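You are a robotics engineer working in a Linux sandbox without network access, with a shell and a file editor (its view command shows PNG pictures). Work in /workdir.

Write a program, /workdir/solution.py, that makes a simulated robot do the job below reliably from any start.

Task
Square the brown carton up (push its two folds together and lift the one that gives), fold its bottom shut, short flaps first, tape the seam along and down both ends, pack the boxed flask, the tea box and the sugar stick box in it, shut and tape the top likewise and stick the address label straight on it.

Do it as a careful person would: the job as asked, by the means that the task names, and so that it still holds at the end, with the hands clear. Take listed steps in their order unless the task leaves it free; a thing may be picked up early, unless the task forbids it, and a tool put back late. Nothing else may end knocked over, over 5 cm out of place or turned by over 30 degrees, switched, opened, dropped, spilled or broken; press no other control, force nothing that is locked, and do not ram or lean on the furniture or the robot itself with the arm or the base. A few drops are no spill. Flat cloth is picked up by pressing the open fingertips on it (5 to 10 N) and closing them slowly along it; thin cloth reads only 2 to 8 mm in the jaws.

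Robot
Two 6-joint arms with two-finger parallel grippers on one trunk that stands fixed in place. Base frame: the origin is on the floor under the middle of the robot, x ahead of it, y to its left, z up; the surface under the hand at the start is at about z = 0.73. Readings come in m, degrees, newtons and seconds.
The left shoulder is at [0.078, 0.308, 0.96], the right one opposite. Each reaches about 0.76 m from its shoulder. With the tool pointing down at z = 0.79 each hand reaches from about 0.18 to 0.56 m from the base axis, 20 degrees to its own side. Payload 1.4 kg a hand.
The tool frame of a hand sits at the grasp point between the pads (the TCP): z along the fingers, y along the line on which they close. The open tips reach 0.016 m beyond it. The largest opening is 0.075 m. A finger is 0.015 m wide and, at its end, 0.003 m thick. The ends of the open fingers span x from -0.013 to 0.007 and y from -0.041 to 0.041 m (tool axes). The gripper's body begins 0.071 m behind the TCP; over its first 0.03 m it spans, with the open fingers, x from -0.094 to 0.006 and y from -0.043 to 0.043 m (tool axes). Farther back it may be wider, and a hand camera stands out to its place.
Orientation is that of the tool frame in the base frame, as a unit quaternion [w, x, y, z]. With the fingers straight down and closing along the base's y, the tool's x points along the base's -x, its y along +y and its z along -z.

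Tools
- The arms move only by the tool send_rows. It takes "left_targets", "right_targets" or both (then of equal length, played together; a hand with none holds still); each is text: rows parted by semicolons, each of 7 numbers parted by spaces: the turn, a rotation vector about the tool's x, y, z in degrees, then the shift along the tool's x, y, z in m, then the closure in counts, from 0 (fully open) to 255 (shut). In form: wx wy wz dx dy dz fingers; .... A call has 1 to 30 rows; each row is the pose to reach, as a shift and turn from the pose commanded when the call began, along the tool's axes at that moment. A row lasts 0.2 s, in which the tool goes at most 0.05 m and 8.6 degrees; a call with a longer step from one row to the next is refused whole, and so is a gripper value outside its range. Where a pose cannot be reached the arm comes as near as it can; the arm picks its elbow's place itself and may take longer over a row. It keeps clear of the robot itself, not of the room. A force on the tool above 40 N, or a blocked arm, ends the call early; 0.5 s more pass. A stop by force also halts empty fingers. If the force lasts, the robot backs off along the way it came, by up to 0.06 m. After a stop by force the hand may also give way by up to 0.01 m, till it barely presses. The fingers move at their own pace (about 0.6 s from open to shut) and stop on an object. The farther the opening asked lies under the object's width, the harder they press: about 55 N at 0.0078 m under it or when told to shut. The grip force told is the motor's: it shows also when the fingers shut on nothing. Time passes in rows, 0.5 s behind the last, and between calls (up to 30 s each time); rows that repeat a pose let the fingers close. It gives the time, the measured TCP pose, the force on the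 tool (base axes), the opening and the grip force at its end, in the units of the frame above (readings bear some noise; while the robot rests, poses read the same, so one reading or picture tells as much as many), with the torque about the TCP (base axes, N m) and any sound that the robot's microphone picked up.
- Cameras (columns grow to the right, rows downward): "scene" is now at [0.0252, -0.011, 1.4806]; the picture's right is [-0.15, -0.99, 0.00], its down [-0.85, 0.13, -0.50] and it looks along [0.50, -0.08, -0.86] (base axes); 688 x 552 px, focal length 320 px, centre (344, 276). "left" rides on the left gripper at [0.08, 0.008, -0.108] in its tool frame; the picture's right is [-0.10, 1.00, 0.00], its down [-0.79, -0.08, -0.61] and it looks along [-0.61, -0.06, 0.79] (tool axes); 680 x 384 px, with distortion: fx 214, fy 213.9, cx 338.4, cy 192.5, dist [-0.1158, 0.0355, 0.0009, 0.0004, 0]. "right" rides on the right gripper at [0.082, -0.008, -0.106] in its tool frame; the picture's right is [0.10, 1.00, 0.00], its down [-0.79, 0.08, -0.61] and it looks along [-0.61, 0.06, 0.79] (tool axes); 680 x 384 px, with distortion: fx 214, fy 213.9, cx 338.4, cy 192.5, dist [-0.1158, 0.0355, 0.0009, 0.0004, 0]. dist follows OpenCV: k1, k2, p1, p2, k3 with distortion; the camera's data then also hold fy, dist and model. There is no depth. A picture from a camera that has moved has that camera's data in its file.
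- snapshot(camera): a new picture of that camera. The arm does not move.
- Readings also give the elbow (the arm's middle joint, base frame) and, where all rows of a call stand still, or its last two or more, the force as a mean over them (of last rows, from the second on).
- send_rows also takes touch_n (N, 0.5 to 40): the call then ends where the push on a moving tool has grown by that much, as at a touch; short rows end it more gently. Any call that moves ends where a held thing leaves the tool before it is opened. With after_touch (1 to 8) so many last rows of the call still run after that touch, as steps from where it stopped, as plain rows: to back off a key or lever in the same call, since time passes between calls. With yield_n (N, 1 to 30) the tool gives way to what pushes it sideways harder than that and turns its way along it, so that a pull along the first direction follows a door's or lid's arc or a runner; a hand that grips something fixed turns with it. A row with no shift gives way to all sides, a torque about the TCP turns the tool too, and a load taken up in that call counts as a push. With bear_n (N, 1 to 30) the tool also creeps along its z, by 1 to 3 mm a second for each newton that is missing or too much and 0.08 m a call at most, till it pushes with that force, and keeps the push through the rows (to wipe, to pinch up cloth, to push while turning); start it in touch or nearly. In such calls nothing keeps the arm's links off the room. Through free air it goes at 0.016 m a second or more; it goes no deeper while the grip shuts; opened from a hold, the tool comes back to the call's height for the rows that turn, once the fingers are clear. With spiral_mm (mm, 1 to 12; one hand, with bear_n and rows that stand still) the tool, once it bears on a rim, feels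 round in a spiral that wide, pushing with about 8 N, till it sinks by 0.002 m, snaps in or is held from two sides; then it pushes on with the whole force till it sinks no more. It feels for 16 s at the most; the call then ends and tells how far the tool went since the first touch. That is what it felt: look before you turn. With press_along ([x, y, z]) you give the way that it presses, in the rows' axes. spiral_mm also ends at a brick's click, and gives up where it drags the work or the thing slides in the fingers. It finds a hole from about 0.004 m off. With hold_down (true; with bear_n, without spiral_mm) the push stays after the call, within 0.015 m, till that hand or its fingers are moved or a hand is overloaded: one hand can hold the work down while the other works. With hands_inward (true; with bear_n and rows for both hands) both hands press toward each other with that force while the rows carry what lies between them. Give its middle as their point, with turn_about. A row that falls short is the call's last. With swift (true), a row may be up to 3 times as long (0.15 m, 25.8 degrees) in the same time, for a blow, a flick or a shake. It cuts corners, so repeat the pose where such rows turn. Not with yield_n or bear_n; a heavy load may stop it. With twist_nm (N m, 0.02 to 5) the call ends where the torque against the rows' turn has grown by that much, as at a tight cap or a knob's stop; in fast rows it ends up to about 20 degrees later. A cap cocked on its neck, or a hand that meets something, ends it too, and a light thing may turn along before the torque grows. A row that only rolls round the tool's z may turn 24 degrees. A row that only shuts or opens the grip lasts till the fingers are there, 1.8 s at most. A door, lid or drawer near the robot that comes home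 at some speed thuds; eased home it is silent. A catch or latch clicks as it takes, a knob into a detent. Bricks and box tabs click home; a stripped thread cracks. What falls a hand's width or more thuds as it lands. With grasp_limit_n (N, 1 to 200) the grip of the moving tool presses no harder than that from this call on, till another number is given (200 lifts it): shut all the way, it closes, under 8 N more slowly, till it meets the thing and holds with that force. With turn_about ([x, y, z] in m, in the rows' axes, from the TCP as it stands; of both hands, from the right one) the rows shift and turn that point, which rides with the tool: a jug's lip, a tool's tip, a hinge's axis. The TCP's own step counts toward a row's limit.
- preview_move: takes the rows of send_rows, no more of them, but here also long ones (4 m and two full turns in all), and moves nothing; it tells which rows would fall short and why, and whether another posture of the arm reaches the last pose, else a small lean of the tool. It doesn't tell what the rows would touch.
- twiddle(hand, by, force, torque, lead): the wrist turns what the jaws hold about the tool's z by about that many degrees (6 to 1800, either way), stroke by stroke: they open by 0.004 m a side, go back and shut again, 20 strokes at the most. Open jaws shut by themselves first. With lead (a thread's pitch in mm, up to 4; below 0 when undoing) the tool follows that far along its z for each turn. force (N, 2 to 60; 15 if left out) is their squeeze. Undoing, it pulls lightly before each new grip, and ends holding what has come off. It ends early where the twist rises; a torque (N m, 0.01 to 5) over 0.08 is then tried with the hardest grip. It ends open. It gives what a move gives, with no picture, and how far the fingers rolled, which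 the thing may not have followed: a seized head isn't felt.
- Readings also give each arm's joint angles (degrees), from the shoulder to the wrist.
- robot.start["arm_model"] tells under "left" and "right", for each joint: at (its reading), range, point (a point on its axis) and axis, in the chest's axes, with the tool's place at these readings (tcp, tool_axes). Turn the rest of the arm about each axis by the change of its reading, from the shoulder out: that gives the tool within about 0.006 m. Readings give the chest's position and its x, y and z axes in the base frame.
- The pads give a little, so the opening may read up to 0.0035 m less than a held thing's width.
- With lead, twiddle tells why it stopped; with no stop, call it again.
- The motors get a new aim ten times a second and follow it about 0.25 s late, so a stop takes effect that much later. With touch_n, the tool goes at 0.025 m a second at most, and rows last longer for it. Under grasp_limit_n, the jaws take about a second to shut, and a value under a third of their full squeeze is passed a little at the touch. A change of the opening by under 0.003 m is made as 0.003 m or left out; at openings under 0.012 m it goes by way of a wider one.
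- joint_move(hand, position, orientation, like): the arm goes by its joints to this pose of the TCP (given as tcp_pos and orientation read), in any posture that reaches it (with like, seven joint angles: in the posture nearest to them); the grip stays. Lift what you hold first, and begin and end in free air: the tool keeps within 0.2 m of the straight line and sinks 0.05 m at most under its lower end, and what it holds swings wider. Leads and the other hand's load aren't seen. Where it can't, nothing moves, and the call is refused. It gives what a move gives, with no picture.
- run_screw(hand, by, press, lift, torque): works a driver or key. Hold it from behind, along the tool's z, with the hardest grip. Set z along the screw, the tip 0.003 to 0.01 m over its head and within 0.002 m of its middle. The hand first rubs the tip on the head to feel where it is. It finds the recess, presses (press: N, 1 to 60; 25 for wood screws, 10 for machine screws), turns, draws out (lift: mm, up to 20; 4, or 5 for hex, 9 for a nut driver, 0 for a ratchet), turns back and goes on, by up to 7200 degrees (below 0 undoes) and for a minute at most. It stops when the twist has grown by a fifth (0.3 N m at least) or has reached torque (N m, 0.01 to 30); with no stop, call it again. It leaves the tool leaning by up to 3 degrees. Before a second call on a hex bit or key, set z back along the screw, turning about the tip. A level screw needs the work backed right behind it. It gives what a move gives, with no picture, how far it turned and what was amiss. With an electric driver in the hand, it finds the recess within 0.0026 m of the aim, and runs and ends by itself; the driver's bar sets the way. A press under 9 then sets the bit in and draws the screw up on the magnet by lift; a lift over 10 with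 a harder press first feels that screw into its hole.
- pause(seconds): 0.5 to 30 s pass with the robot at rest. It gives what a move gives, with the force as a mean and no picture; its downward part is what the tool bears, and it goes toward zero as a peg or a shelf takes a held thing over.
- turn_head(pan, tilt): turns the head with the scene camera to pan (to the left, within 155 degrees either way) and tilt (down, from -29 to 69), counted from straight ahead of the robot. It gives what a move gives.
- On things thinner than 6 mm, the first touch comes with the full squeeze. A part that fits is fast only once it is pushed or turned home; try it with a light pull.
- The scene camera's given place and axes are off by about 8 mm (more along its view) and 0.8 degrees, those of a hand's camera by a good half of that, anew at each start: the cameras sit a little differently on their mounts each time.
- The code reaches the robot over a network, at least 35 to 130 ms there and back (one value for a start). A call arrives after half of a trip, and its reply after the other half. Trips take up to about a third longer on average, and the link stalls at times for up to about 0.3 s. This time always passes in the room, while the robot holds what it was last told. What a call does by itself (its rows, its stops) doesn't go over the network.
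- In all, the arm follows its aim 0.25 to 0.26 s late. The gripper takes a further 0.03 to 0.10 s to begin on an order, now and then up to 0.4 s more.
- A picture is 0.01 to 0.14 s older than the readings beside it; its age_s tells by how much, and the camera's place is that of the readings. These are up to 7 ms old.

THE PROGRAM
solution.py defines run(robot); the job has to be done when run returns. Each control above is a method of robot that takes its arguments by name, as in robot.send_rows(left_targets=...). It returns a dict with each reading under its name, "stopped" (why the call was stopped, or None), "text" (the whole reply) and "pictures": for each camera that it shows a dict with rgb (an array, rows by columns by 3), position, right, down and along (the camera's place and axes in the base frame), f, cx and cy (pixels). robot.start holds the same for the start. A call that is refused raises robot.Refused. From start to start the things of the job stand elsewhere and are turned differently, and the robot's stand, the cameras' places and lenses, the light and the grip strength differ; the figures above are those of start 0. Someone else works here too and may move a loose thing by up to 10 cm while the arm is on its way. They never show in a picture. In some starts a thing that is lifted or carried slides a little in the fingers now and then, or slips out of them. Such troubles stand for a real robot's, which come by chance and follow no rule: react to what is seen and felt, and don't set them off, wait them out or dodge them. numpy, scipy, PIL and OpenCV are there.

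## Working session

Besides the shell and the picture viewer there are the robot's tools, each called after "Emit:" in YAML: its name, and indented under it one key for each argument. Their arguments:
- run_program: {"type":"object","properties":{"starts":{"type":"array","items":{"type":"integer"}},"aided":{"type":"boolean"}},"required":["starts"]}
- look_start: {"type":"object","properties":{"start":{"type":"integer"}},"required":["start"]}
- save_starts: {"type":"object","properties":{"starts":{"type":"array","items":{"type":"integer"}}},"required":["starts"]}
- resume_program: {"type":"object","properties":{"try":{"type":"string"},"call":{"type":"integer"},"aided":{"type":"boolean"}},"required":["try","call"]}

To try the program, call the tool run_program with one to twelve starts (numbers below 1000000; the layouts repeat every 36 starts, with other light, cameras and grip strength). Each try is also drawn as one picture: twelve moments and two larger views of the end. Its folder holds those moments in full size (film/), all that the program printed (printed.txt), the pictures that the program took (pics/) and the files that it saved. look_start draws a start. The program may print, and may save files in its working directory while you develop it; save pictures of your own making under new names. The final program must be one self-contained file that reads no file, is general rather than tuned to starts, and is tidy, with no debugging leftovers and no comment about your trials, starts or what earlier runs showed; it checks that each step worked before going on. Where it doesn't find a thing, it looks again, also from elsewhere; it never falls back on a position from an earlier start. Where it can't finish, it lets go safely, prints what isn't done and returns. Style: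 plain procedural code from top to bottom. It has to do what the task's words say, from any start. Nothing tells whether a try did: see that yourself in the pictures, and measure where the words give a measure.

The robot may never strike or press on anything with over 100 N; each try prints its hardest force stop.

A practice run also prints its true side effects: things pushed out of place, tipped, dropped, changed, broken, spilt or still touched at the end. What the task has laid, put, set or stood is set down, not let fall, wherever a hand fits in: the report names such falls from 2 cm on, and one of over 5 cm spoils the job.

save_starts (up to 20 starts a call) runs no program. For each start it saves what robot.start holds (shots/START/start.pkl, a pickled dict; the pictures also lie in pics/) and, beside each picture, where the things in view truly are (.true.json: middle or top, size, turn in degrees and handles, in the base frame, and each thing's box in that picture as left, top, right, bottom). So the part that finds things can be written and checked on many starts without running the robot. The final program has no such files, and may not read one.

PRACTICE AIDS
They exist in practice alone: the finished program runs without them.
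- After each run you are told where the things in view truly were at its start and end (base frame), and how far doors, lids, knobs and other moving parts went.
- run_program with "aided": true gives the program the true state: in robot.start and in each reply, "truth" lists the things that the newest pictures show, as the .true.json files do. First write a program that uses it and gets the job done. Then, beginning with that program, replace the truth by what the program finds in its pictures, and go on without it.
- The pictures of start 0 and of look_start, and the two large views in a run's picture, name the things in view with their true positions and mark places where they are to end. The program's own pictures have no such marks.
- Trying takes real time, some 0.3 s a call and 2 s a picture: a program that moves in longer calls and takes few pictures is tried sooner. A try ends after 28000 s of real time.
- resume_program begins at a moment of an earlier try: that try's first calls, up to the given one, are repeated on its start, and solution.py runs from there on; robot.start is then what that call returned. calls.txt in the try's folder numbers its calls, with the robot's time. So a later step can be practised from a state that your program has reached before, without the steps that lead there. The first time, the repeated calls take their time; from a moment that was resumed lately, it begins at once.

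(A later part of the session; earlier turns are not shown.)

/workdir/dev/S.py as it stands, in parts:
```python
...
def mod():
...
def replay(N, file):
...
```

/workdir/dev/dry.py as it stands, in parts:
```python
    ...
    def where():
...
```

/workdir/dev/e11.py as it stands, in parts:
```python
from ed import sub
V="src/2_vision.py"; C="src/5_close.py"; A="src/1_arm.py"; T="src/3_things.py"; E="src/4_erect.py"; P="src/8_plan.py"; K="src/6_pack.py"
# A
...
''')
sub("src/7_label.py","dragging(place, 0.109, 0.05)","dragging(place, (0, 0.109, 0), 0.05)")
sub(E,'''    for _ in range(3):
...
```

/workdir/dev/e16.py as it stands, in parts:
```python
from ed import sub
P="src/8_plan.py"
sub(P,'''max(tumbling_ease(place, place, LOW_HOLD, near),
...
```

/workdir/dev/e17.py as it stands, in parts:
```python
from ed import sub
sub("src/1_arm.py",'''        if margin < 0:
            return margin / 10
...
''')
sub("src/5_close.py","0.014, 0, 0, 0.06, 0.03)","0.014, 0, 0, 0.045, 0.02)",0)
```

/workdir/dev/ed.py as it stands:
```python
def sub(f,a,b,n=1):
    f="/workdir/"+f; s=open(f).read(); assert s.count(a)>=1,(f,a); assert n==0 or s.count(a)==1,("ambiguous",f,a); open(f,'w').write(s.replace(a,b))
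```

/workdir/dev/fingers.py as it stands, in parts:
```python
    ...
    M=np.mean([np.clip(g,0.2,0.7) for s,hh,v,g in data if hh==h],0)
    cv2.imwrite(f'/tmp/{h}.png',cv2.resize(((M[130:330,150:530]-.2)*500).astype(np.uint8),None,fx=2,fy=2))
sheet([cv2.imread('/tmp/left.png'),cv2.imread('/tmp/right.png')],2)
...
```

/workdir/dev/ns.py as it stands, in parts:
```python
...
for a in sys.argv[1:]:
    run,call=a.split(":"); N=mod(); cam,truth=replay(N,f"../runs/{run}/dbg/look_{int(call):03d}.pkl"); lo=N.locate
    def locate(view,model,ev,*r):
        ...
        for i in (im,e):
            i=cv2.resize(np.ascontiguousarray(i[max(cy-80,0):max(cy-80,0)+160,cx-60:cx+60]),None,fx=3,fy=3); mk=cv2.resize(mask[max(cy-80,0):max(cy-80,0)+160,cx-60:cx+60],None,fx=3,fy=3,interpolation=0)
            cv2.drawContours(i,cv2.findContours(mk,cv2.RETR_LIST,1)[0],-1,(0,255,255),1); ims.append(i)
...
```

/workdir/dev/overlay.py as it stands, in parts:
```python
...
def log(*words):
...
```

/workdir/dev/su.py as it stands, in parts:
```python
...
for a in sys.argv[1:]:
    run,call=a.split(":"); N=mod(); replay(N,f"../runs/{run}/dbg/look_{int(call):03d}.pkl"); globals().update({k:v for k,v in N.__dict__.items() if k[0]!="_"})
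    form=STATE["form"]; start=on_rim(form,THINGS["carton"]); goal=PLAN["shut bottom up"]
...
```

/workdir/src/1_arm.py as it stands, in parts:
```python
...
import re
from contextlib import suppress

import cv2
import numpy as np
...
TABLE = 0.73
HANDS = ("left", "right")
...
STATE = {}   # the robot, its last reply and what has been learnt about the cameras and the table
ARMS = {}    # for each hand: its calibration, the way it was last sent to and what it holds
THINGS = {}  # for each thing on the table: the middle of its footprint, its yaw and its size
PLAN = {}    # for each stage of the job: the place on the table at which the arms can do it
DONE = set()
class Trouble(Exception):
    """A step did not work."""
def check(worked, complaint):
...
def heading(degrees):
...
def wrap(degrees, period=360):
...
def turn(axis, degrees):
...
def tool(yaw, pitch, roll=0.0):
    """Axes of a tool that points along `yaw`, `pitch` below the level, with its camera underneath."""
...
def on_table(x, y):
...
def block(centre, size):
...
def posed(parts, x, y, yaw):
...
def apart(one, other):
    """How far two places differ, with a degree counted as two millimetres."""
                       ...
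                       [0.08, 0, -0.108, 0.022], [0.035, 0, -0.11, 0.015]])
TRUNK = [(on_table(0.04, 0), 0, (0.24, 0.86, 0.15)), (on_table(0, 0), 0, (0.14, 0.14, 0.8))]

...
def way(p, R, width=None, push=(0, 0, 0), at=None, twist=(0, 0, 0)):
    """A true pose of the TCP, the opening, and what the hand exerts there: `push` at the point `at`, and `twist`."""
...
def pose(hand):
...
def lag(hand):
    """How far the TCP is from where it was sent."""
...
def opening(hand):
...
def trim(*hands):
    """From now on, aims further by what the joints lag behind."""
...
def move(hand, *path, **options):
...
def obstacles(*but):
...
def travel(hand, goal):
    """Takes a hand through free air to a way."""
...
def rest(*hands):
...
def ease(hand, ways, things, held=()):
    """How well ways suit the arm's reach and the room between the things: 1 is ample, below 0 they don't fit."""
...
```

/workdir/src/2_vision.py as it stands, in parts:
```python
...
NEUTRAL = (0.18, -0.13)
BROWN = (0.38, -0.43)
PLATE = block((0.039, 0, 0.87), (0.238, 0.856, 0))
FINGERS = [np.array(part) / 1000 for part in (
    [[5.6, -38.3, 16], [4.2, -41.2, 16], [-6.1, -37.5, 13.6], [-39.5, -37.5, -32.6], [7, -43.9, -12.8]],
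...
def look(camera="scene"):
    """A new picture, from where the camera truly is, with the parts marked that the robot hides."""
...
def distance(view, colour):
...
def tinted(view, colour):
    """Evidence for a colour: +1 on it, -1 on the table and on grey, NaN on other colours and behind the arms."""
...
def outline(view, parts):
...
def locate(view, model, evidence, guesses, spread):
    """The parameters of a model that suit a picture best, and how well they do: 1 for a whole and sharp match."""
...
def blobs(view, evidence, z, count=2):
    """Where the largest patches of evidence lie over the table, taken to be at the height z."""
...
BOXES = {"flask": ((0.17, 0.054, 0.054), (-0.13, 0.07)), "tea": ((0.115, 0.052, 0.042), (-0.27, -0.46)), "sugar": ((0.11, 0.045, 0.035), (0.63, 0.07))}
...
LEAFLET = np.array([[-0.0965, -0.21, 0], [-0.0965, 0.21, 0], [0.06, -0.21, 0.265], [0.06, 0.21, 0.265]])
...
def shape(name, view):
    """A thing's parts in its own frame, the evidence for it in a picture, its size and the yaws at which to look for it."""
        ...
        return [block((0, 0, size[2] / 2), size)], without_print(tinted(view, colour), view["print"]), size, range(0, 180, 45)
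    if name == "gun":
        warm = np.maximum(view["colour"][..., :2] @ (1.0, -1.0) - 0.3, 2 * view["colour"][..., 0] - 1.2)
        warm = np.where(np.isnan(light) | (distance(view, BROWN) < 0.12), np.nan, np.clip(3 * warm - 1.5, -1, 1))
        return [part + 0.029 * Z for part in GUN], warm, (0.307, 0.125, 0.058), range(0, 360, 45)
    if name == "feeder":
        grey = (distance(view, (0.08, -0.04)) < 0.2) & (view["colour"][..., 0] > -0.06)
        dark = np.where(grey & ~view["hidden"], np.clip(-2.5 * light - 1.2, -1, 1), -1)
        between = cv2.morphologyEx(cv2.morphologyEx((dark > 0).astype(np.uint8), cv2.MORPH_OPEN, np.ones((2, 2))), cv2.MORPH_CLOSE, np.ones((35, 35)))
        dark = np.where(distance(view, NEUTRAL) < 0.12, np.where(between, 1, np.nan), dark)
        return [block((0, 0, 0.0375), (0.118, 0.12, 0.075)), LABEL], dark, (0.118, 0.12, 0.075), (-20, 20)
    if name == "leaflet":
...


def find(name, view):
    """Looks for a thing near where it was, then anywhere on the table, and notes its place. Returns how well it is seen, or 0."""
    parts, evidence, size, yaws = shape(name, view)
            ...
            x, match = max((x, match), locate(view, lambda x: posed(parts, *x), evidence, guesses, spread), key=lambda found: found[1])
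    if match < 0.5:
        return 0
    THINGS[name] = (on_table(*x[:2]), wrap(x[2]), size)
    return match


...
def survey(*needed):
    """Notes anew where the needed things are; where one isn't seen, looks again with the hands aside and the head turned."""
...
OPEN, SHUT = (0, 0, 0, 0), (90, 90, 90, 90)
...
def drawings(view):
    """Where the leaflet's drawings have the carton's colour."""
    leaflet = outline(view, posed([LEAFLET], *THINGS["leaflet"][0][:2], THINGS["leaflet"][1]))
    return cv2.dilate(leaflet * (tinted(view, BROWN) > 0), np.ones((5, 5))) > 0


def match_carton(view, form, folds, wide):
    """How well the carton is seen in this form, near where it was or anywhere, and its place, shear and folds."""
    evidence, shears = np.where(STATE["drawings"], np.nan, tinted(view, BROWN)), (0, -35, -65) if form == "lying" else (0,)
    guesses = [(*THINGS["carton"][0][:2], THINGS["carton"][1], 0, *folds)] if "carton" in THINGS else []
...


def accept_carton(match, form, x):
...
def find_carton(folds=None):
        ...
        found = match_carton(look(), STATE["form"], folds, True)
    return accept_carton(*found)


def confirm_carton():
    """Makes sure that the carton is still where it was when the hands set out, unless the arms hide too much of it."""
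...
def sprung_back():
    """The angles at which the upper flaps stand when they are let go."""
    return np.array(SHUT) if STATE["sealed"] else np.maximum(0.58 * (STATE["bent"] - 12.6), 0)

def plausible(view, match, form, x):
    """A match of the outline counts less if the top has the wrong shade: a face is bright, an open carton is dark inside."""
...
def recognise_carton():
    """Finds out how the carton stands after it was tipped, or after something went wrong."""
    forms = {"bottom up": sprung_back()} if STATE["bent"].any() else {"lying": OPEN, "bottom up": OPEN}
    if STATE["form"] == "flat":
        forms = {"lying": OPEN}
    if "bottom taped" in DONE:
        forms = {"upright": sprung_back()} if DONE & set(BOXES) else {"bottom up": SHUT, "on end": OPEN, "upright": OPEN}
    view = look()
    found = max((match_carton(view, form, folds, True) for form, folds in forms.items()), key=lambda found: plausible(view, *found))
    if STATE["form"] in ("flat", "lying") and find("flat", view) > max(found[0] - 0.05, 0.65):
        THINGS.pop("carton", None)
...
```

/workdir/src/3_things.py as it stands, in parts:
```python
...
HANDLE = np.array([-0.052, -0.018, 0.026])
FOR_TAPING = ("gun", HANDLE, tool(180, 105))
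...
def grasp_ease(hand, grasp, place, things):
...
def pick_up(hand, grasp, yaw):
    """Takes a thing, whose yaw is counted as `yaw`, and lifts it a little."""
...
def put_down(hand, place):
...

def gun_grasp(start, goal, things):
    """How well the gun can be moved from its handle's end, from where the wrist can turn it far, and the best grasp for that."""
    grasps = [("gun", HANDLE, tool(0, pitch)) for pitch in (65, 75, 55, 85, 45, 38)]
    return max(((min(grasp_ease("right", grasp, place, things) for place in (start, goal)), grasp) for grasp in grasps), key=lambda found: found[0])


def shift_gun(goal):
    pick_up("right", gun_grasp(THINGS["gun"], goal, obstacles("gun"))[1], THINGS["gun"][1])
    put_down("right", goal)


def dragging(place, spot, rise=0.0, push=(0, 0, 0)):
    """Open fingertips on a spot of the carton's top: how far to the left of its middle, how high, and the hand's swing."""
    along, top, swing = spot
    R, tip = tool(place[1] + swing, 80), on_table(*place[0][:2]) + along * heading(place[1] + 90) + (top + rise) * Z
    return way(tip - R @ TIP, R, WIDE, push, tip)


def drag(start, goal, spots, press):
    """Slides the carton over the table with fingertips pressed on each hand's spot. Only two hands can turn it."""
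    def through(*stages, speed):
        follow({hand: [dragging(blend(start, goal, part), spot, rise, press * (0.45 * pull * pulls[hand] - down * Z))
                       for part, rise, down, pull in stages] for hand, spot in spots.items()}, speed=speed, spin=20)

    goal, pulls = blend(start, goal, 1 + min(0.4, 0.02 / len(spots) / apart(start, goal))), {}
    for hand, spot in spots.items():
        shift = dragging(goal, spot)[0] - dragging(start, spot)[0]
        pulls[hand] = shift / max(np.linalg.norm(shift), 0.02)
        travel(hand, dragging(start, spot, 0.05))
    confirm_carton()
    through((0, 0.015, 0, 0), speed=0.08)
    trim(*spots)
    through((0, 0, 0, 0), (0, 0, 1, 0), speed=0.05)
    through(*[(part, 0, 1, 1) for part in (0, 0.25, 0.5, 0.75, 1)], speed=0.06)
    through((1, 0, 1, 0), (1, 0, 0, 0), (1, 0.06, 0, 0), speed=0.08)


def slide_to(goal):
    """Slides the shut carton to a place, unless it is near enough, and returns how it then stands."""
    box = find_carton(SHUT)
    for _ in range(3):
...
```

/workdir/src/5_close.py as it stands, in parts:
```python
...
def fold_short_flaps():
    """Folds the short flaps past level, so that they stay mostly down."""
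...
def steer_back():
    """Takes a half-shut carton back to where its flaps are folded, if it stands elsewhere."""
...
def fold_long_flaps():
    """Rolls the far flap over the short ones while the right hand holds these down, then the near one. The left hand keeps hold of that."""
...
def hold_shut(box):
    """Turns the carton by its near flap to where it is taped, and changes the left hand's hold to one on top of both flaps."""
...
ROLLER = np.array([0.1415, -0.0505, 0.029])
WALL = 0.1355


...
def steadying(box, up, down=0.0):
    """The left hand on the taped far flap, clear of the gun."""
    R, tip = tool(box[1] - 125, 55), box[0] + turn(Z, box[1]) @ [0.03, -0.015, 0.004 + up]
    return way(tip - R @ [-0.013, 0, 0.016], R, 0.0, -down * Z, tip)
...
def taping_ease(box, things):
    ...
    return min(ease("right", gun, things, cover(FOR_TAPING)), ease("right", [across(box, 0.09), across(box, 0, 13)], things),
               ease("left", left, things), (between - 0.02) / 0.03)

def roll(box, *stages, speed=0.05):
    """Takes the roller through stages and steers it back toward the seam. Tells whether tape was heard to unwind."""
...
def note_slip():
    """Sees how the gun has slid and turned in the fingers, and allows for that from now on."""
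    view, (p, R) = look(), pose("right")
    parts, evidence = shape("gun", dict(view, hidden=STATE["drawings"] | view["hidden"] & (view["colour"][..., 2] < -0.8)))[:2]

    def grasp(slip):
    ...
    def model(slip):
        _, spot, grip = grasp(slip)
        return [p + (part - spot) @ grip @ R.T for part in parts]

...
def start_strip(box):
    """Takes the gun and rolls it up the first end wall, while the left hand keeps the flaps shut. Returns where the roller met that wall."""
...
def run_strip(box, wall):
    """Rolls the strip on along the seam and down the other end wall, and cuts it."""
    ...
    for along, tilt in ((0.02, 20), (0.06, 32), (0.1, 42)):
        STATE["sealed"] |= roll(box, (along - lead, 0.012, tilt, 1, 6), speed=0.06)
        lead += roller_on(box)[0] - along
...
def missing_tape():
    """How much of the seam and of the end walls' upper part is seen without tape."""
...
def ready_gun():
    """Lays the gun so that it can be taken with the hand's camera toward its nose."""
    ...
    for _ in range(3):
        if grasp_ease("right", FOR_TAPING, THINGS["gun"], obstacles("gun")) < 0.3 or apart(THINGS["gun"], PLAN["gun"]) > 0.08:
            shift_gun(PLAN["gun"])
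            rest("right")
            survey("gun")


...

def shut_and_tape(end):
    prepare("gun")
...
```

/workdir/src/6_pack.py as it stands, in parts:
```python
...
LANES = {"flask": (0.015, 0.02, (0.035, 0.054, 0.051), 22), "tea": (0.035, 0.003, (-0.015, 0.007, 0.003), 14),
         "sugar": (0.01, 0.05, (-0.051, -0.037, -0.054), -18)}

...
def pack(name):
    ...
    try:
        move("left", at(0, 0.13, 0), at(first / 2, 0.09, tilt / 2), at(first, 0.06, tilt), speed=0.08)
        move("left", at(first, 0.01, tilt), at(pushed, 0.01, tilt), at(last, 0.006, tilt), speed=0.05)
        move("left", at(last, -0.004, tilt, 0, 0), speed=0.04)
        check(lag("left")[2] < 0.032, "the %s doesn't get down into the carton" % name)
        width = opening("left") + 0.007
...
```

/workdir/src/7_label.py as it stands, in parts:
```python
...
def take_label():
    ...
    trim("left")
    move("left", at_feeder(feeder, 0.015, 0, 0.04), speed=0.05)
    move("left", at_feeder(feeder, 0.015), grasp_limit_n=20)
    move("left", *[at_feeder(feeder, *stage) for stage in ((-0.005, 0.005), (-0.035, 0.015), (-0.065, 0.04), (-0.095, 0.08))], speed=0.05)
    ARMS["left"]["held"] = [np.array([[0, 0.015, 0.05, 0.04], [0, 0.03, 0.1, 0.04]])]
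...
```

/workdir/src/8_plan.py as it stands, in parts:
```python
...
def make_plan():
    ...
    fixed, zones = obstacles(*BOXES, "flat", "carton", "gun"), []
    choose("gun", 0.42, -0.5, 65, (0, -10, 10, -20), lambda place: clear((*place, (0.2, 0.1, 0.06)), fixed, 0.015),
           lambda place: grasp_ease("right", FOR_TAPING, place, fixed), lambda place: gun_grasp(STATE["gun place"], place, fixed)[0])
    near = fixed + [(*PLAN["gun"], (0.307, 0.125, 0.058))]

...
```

```bash
cd /workdir/dev; export OMP_NUM_THREADS=1 OPENBLAS_NUM_THREADS=1; cp -r ../src ../src_ctx12; python3 - <<'E'
from ed import sub
# trunk with shoulders
sub("src/1_arm.py","""TRUNK = [(on_table(0.04, 0), 0, (0.24, 0.86, 0.15)), (on_table(0, 0), 0, (0.14, 0.14, 0.8))]""",
"""TRUNK = [(on_table(0.04, 0), 0, (0.24, 0.86, 0.14)), (on_table(0, 0), 0, (0.14, 0.14, 0.8)),
         (on_table(0.06, 0.3), 0, (0.1, 0.1, 0.28)), (on_table(0.06, -0.3), 0, (0.1, 0.1, 0.28))]""")
# feeder footprint
sub("src/2_vision.py","LABEL], dark, (0.118, 0.12, 0.075), (-20, 20)","LABEL], dark, (0.156, 0.12, 0.075), (-20, 20)")
# gun by its handle
sub("src/2_vision.py","""def find(name, view):
    \"\"\"Looks""","""def locate_handle(view):
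    \"\"\"The place of a gun that doesn't lie on its side plate, going by its red handle, and how well that is seen.\"\"\"
    orange = (distance(view, ORANGE) < 0.15).astype(np.float32)
    red = np.where(view["hidden"] | (orange > 0), np.nan, np.clip(4 * view["colour"][..., 0] - 3.4, -1, 1))
    guesses = [(*spot, yaw) for spot in blobs(view, red, TABLE + 0.029) for yaw in range(0, 180, 45)]
    if not guesses:
        return None, 0
    x, match = locate(view, lambda x: posed([block(0.029 * Z, (0.116, 0.028, 0.028))], *x), red, guesses, (0.02, 0.02, 12))
    yaw = max((x[2], x[2] + 180), key=lambda yaw: orange[outline(view, posed([block((0.12, 0, 0.05), 0.1)], *x[:2], yaw)) > 0].sum())
    return (*(x[:2] + turn(Z, yaw)[:2, :2] @ (0.095, 0.018)), yaw), match


def find(name, view):
    \"\"\"Looks""")
sub("src/2_vision.py","""    if match < 0.5:
        return 0
    THINGS[name] = (on_table""","""    if name == "gun":
        STATE["gun flat"] = match > 0.62
        if not STATE["gun flat"]:
            x, match = max((x, match), locate_handle(view), key=lambda found: found[1])
    if match < 0.5:
        return 0
    THINGS[name] = (on_table""")
sub("src/2_vision.py","BROWN = (0.38, -0.43)\n","BROWN = (0.38, -0.43)\nORANGE = (0.6, -0.83)\n")
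# drawings remember their colours
sub("src/2_vision.py","""    \"\"\"Where the leaflet's drawings have the carton's colour.\"\"\"
    leaflet = outline(view, posed([LEAFLET], *THINGS["leaflet"][0][:2], THINGS["leaflet"][1]))
    return cv2.dilate(leaflet * (tinted(view, BROWN) > 0), np.ones((5, 5))) > 0
""","""    \"\"\"The colours of the leaflet's drawings of cartons; NaN elsewhere.\"\"\"
    leaflet = outline(view, posed([LEAFLET], *THINGS["leaflet"][0][:2], THINGS["leaflet"][1]))
    return np.where(cv2.dilate(leaflet * (tinted(view, BROWN) > 0), np.ones((5, 5)))[..., None] > 0, view["colour"], np.nan)
""")
sub("src/2_vision.py","""np.where(STATE["drawings"], np.nan, tinted(view, BROWN))""","""np.where(np.isnan(STATE["drawings"][..., 0]), tinted(view, BROWN), np.nan)""")
sub("src/5_close.py","""    parts, evidence = shape("gun", dict(view, hidden=STATE["drawings"] | view["hidden"] & (view["colour"][..., 2] < -0.8)))[:2]
""","""    drawn = np.linalg.norm((view["colour"] - STATE["drawings"])[..., :2], axis=-1) < 0.12
    parts, evidence = shape("gun", dict(view, hidden=drawn | view["hidden"] & (distance(view, NEUTRAL) < 0.25)))[:2]
""")
sub("src/5_close.py","""        return [p + (part - spot) @ grip @ R.T for part in parts]""","""        return [p + (part - spot) @ grip @ R.T for part in parts + [LOOSE_TAPE]]""")
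sub("src/5_close.py","WALL = 0.1355\n","LOOSE_TAPE = np.array([[x, y, z] for x, y in ((0.075, 0.04), (0.06, 0.03), (0.15, -0.042), (0.14, -0.055)) for z in (0.005, 0.053)])\nWALL = 0.1355\n")
# steadying
sub("src/5_close.py","tool(box[1] - 125, 55), box[0] + turn(Z, box[1]) @ [0.03, -0.015, 0.004 + up]","tool(box[1] - 142, 43), box[0] + turn(Z, box[1]) @ [0.058, -0.008, 0.004 + up]")
sub("src/5_close.py","(between - 0.02) / 0.03)","(between - 0.035) / 0.03)")
# label pinch
sub("src/7_label.py","""    move("left", at_feeder(feeder, 0.015, 0, 0.04), speed=0.05)
    move("left", at_feeder(feeder, 0.015), grasp_limit_n=20)
""","""    depth = 0.013
    for _ in range(4):
        move("left", at_feeder(feeder, depth, 0, 0.04), speed=0.05)
        move("left", at_feeder(feeder, depth), grasp_limit_n=20)
        caught = opening("left")
        if 0.00015 < caught < 0.002:
            break
        move("left", *[at_feeder(feeder, depth, 0, 0.04)] * 3)
        depth += -0.006 if caught > 0.002 else 0.005
    check(opening("left") < 0.002, "the label isn't alone in the jaws")
""")
# lanes
sub("src/6_pack.py","""        move("left", at(0, 0.13, 0), at(first / 2, 0.09, tilt / 2), at(first, 0.06, tilt), speed=0.08)
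        move("left", at(first, 0.01, tilt), at(pushed, 0.01, tilt), at(last, 0.006, tilt), speed=0.05)
        move("left", at(last, -0.004, tilt, 0, 0), speed=0.04)
""","""        move("left", at(0, 0.13, 0), at(first / 2, 0.09, tilt / 2), speed=0.08)
        for nearer in (0, 0.012, 0.024):
            move("left", at(first - nearer, 0.06, tilt), at(first - nearer, 0.01, tilt), speed=0.06)
            if lag("left")[2] < 0.018:
                break
        move("left", at(pushed - nearer, 0.01, tilt), at(last - nearer, 0.006, tilt), speed=0.05)
        last -= nearer
        move("left", at(last, -0.004, tilt, 0, 0), speed=0.04)
""")
sub("src/6_pack.py","(-0.051, -0.037, -0.054), -18)","(-0.056, -0.037, -0.054), -18)")
# sealed by sight
sub("src/2_vision.py","""    forms = {"bottom up": sprung_back()} if STATE["bent"].any() else {"lying": OPEN, "bottom up": OPEN}
    if STATE["form"] == "flat":
        forms = {"lying": OPEN}
    if "bottom taped" in DONE:
        forms = {"upright": sprung_back()} if DONE & set(BOXES) else {"bottom up": SHUT, "on end": OPEN, "upright": OPEN}
    view = look()
    found = max((match_carton(view, form, folds, True) for form, folds in forms.items()), key=lambda found: plausible(view, *found))
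""","""    if STATE["bent"].any():
        forms = [(STATE["form"], sprung_back())] + [(STATE["form"], SHUT)] * int(STATE["bent"].min() >= 90)
    elif "bottom taped" in DONE:
        forms = [("upright", OPEN)] + [("bottom up", SHUT), ("on end", OPEN)] * (not DONE & set(BOXES))
    else:
        forms = [("lying", OPEN)] + [("bottom up", OPEN)] * (STATE["form"] != "flat")
    view = look()
    found = max((match_carton(view, form, folds, True) for form, folds in forms), key=lambda found: plausible(view, *found))
""")
sub("src/2_vision.py","""        accept_carton(*found)
        THINGS.pop("flat", None)
""","""        accept_carton(*found)
        THINGS.pop("flat", None)
        STATE["sealed"] = STATE["bent"].any() and STATE["folds"].min() > 75
""")
sub("src/2_vision.py","""    return np.array(SHUT) if STATE["sealed"] else np.maximum(0.58 * (STATE["bent"] - 12.6), 0)""","""    return np.maximum(0.58 * (STATE["bent"] - 12.6), 0)""")
sub("src/5_close.py","""        STATE["sealed"] |= roll(box, (along - lead, 0.012, tilt, 1, 6), speed=0.06)""","""        roll(box, (along - lead, 0.012, tilt, 1, 6), speed=0.06)""")
E
grep -n "sprung_back\|sealed" ../src/*.py
```

```text
../src/2_vision.py:393:def sprung_back():
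../src/2_vision.py:411:        forms = [(STATE["form"], sprung_back())] + [(STATE["form"], SHUT)] * int(STATE["bent"].min() >= 90)
../src/2_vision.py:424:        STATE["sealed"] = STATE["bent"].any() and STATE["folds"].min() > 75
../src/5_close.py:105:    note_carton(form, box, sprung_back())
../src/5_close.py:121:    form, box, near = STATE["form"], find_carton(), sprung_back()[1]
../src/5_close.py:127:        note_carton(form, goal, sprung_back())
../src/5_close.py:140:    form, box, (_, near, _, far) = STATE["form"], find_carton(), sprung_back()
../src/5_close.py:384:def hold_sealed():
../src/5_close.py:398:    elif not STATE["sealed"]:
../src/5_close.py:400:    box = hold_sealed() if STATE["sealed"] else hold_shut(fold_long_flaps())
../src/5_close.py:409:        STATE.update(bent=np.zeros(4), sealed=False, strips=0)
../src/9_run.py:22:                  "form": "flat", "folds": OPEN, "bent": np.zeros(4), "sealed": False, "strips": 0})
```

```bash
cd /workdir/dev; export OMP_NUM_THREADS=1 OPENBLAS_NUM_THREADS=1; python3 - <<'E'
from ed import sub
s=open("../src/3_things.py").read(); a=s.index("def gun_grasp("); b=s.index("def dragging(")
s=s[:a]+'''def gun_grasp(start, goal, things):
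    """How well the gun can be carried from one place to another, and the best grasp for that."""
    best = -np.inf, None
    for axes in [tool(0, pitch) for pitch in (65, 75, 55, 85, 45, 38)] + [tool(180, pitch) for pitch in (105, 90, 75)]:
        rating = min(grasp_ease("right", ("gun", HANDLE, axes), place, things) for place in (start, goal))
        if rating > best[0]:
            best = rating, ("gun", HANDLE, axes)
    return best


def lead_gun(options, width, force):
    """Of several pairs of ways, takes the one that suits best: grips the gun's handle at the first and leads it to the second."""
    centre, yaw, _ = THINGS["gun"]
    things = obstacles("gun") + [(centre + turn(Z, yaw) @ [0.05, 0, 0], yaw, (0.13, 0.11, 0.045))]
    _, (p, R), (p1, R1) = max(options, key=lambda option: ease("right", [way(*option[1], width), way(*option[2], width)], things) - option[0])
    travel("right", way(p - 0.05 * R[:, 2] + 0.03 * Z, R, width))
    move("right", way(p - 0.04 * R[:, 2], R), speed=0.08)
    trim("right")
    move("right", way(p, R), speed=0.06)
    move("right", way(p, R, 0), grasp_limit_n=force)
    move("right", way(p1, R1), speed=0.06, spin=25)
    move("right", *[way(p1, R1, width)] * 3, way(p1 - 0.08 * R1[:, 2] + 0.01 * Z, R1), speed=0.06)
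    rest("right")


def draw_gun():
    """Draws the gun nearer over the table. The hand may be turned and leant against the handle, to reach further."""
    centre, yaw, _ = THINGS["gun"]
    shift, options = PLAN["gun"][0] - centre, []
    for back, end, pitch, swing, lean in product((0.01, 0.045, 0.08), (0, 180), (45, 55, 70), (0, -25, 25), (0, -15, 15, -30, 30)):
        p = centre + turn(Z, yaw) @ (HANDLE + [-back, 0, 0.0002 * abs(lean)])
        R = turn(Z, yaw + swing) @ turn(X, lean) @ tool(end, pitch)
        options.append(((abs(swing) + abs(lean)) / 80, (p, R), (p + shift * min(1, 0.11 / np.linalg.norm(shift)), R)))
    lead_gun(options, 0.064, 10)


def roll_gun():
    """Tips the gun over to its left, which is the way to its side plate."""
    centre, yaw, _ = THINGS["gun"]
    p, axes = centre + turn(Z, yaw) @ (HANDLE - 0.02 * X), turn(Z, yaw)
    lead_gun([(0, (p, axes @ grip), (p + axes @ [0, 0.03, 0.016], axes @ turn(X, -48) @ grip))
              for grip in (tool(0, 65), tool(0, 55), tool(0, 80), tool(180, 100), tool(180, 115))], 0.06, 60)


def shift_gun(goal):
    """Carries the gun to a place. If it lies too far out or not on its side plate, that is put right first."""
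    for _ in range(6):
        rating, grasp = gun_grasp(THINGS["gun"], goal, obstacles("gun"))
        near = np.linalg.norm((THINGS["gun"][0] - PLAN["gun"][0])[:2]) < 0.13
        if STATE["gun flat"] and (rating > 0.15 or near):
            pick_up("right", grasp, THINGS["gun"][1])
            put_down("right", goal)
            rest("right")
            survey("gun")
            return
        roll_gun() if near else draw_gun()
        survey("gun")
    raise Trouble("the gun can't be laid flat within reach")


'''+s[b:]
open("../src/3_things.py","w").write(s)
sub("src/1_arm.py","from contextlib import suppress\n","from contextlib import suppress\nfrom itertools import product\n")
sub("src/3_things.py","        roll_gun() if near else draw_gun()\n","        if near:\n            roll_gun()\n        else:\n            draw_gun()\n")
sub("src/5_close.py","""        if grasp_ease("right", FOR_TAPING, THINGS["gun"], obstacles("gun")) < 0.3 or apart(THINGS["gun"], PLAN["gun"]) > 0.08:
            shift_gun(PLAN["gun"])
            rest("right")
            survey("gun")
""","""        if not STATE["gun flat"] or grasp_ease("right", FOR_TAPING, THINGS["gun"], obstacles("gun")) < 0.3 or apart(THINGS["gun"], PLAN["gun"]) > 0.08:
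            shift_gun(PLAN["gun"])
""")
s=open("../src/5_close.py").read(); a=s.index("def shut_and_tape(")
s=s[:a]+'''def well_taped():
    return missing_tape() < (0.009 if STATE["strips"] < 4 else 0.025)


def shut_and_tape(end):
    prepare("gun")
    if not STATE["sealed"] or not well_taped():
        ready_gun()
        if STATE["bent"].max() < 100:
            fold_short_flaps()
        elif not STATE["sealed"]:
            steer_back()
        box = hold_sealed() if STATE["sealed"] else hold_shut(fold_long_flaps())
        run_strip(box, start_strip(box))
        STATE["strips"] += 1
        put_down("right", PLAN["gun"])
        rest(*HANDS)
        check(well_taped(), "the tape has a gap")
    DONE.add(end + " taped")
    if end == "bottom":
        STATE.update(bent=np.zeros(4), sealed=False, strips=0)


def return_gun():
    survey("gun")
    shift_gun(PLAN["gun back"])
    (centre, yaw, _), place = THINGS["gun"], STATE["gun place"]
    check(STATE["gun flat"] and np.linalg.norm(centre - place[0]) < 0.042 and abs(wrap(yaw - place[1])) < 25, "the gun isn't back in its place")
    DONE.add("gun back")


'''
open("../src/5_close.py","w").write(s)
sub("src/8_plan.py","""    choose("gun", 0.42, -0.5, 65, (0, -10, 10, -20), lambda place: clear((*place, (0.2, 0.1, 0.06)), fixed, 0.015),
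           lambda place: grasp_ease("right", FOR_TAPING, place, fixed), lambda place: gun_grasp(STATE["gun place"], place, fixed)[0])
""","""    centre, yaw, _ = STATE["gun place"]
    back = choose("gun back", *centre[:2], yaw, (0, -9, 9, -17, 17), lambda place: gun_grasp(place, place, fixed)[0] + 0.4, span=0.02)
    choose("gun", 0.42, -0.5, 65, (0, -10, 10, -20), lambda place: clear((*place, (0.2, 0.1, 0.06)), fixed, 0.015),
           lambda place: grasp_ease("right", FOR_TAPING, place, fixed), lambda place: gun_grasp(back, place, fixed)[0] + 0.4)
""")
E
cat > sl.py <<'E'
from S import *
import sys
for a in sys.argv[1:]:
    run,call=a.split(":"); N=mod(); replay(N,f"../runs/{run}/dbg/look_{int(call):03d}.pkl")
    d=N.STATE["drawings"]
    if d.ndim==2: N.STATE["drawings"]=np.where(d[...,None],np.zeros(3),np.nan)
    v=N.look(); print(a,N.STATE["bent"].round(),end=" ")
    for f in (N.sprung_back(),N.SHUT):
        m=N.match_carton(v,N.STATE["form"],f,True); print("| %.2f %.2f"%(m[0],N.plausible(v,*m)),m[2][4:].round(),end=" ")
    print(round(N.find("gun",v),2),N.STATE["gun flat"],N.THINGS.get("gun",[0,0])[:2])
E
grep -H "recognise_carton" ../runs/102_start{0,19,34,9}/log.txt | awk -F'[/: ]' '{print $3":"$5}' | tr '\n' ' '
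```

```text
102_start0:115 102_start0:127 102_start0:268 102_start0:280 102_start0:293 102_start0:463 102_start0:475 102_start0:486 102_start0:497 102_start19:97 102_start19:113 102_start19:197 102_start19:203 102_start19:209 102_start19:215 102_start34:118 102_start34:130 102_start34:146 102_start34:289 102_start34:301 102_start34:462 102_start34:474 102_start34:486 102_start34:498 102_start9:116 102_start9:156 102_start9:287 102_start9:369 102_start9:450 102_start9:542 102_start9:554 102_start9:755 102_start9:761 102_start9:767 102_start9:773 
```

```bash
cd /workdir/dev; export OMP_NUM_THREADS=1 OPENBLAS_NUM_THREADS=1; python3 sl.py 102_start0:463 102_start0:497 102_start19:197 102_start34:462 102_start9:287 2>&1 | tail -12; cat > ns2.py <<'E'
from S import *
import sys,re
from multiprocessing import Pool
def one(d):
    out=[]; L=open(d+"/log.txt").read()
    c0=int(re.findall(r"\n(\d+) \d+s +survey",L)[0])+1
    for call in re.findall(r"\n(\d+) \d+s +SLIP",L):
        N=mod(); replay(N,f"{d}/dbg/look_{c0:03d}.pkl"); dr=N.drawings(N.look())
        cam,truth=replay(N,f"{d}/dbg/look_{int(call):03d}.pkl"); N.STATE["drawings"]=dr; lo=N.locate; res=[]
        N.locate=lambda *a:(res.append(lo(*a)),res[-1])[1]
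        try: N.note_slip()
        except N.Trouble: pass
        N.locate=lo; t=truth.get("gun"); p,R=N.pose("right"); _,spot,grip=N.ARMS["right"]["grasp"]; ax=R@grip.T
        e=p+ax@(0.029*N.Z-spot)-t["centre"]; yaw=N.THINGS["carton"][1]
        out.append("%.2f s%.1f dt%.1f a%d"%(res[0][1],res[0][0][2],np.degrees(np.arccos(ax[2,2]))-t["tilt"],1000*e@N.heading(yaw)))
    return d[8:]+" "+" | ".join(out)
for r in Pool(2).imap(one,sorted(glob.glob("../runs/10[12]_*"))): print(r)
E
python3 ns2.py
```

```text
102_start0:463 [118.  90. 118.  90.] | 0.79 0.39 [65. 48. 61. 44.] | 0.84 0.85 [90. 90. 90. 91.] 0.8 True (array([ 0.42910111, -0.4979952 ,  0.73      ]), np.float64(69.17400369453776))
102_start0:497 [118.  90. 118.  90.] | 0.79 0.39 [64. 47. 62. 42.] | 0.84 0.85 [90. 90. 92. 92.] 0.8 True (array([ 0.42863953, -0.49795872,  0.73      ]), np.float64(69.5223004496026))
102_start19:197 [118.  90. 118.  90.] | 0.78 0.50 [64. 45. 59. 51.] | 0.80 0.69 [90. 87. 91. 91.] 0.77 True (array([ 0.65226674, -0.44846952,  0.73      ]), np.float64(106.7095808289132))
102_start34:462 [118.  90. 118.  90.] | 0.82 0.82 [62. 47. 62. 46.] | 0.86 0.86 [90. 90. 90. 90.] 0 False [0, 0]
102_start9:287 [118.  90. 118.  90.] | 0.81 0.42 [64. 46. 61. 42.] | 0.87 0.87 [90. 90. 91. 91.] 0.79 True (array([ 0.42325035, -0.49433152,  0.73      ]), np.float64(65.40920824083776))
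101_start10 
101_start19 
101_start22 0.00 s-1.4 dt-0.8 a0 | 0.86 s-1.5 dt0.0 a1
101_start4 0.00 s-0.7 dt-0.9 a0 | 0.66 s-3.4 dt2.6 a5 | 0.53 s-1.4 dt0.5 a3 | 0.43 s-1.7 dt1.0 a1
101_start5 0.58 s-1.9 dt1.8 a11 | 0.82 s-0.6 dt0.5 a1 | 0.59 s0.0 dt0.2 a4
101_start7 0.00 s-0.7 dt-0.8 a-2 | 0.69 s-2.9 dt2.7 a7 | 0.60 s-0.8 dt-0.0 a4 | 0.53 s-4.5 dt-1.7 a6
102_start0 0.00 s-1.2 dt-1.0 a0 | 0.68 s-6.6 dt1.5 a5
102_start10 0.00 s-1.2 dt0.4 a-2 | 0.58 s-1.8 dt1.8 a11
102_start11 
102_start13 
102_start19 
102_start25 0.00 s-1.3 dt-1.1 a0 | 0.00 s-1.2 dt-1.1 a-1
102_start30 0.73 s-1.3 dt2.0 a6 | 0.78 s-0.0 dt-0.1 a1
102_start34 0.00 s-1.2 dt-1.2 a0 | 0.00 s-3.2 dt-0.7 a-2
102_start8 
102_start9 0.62 s-2.7 dt1.9 a10 | 0.45 s-3.5 dt-0.8 a1 | 0.47 s-3.3 dt-1.1 a0 | 0.44 s-3.1 dt-1.0 a1 | 0.82 s-1.8 dt1.0 a4
```

```bash
cd /workdir/dev; export OMP_NUM_THREADS=1 OPENBLAS_NUM_THREADS=1; python3 - <<'E'
s=open("ns.py").read()
s=s.replace('N=mod(); cam,truth=','N=mod(); import re; c0=int(re.findall(r"\\n(\\d+) \\d+s +survey",open(f"../runs/{run}/log.txt").read())[0])+1; replay(N,f"../runs/{run}/dbg/look_{c0:03d}.pkl"); dr=N.drawings(N.look()); cam,truth=').replace("lo=N.locate","lo=N.locate; N.STATE['drawings']=dr").replace("fx=3,fy=3","fx=2,fy=2")
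open("ns.py","w").write(s)
E
python3 ns.py 102_start0:200 102_start10:495 102_start34:416 102_start0:410; python3 mont.py b 2 2 crop=230,130,688,400 ../runs/102_start19/dbg/197_scene*.jpg ../runs/102_start34/dbg/462_scene*.jpg; python3 -c "
import cv2,numpy as np
a,b=cv2.imread('../v/a.png'),cv2.imread('../v/b.png'); w=max(a.shape[1],b.shape[1]); cv2.imwrite('../v/a.png',np.vstack([np.pad(i,((0,0),(0,w-i.shape[1]),(0,0))) for i in (a,b)]))"
```

```text
102_start0:200 [ 2.4  1.  -1.2] 0.0 91
102_start10:495 [-0.7 11.  -1.8] 0.58 90
102_start34:416 [ 0.3  6.5 -3.2] 0.0 91
102_start0:410 [ 2.1  1.3 -6.6] 0.68 95
(1832, 540)
```

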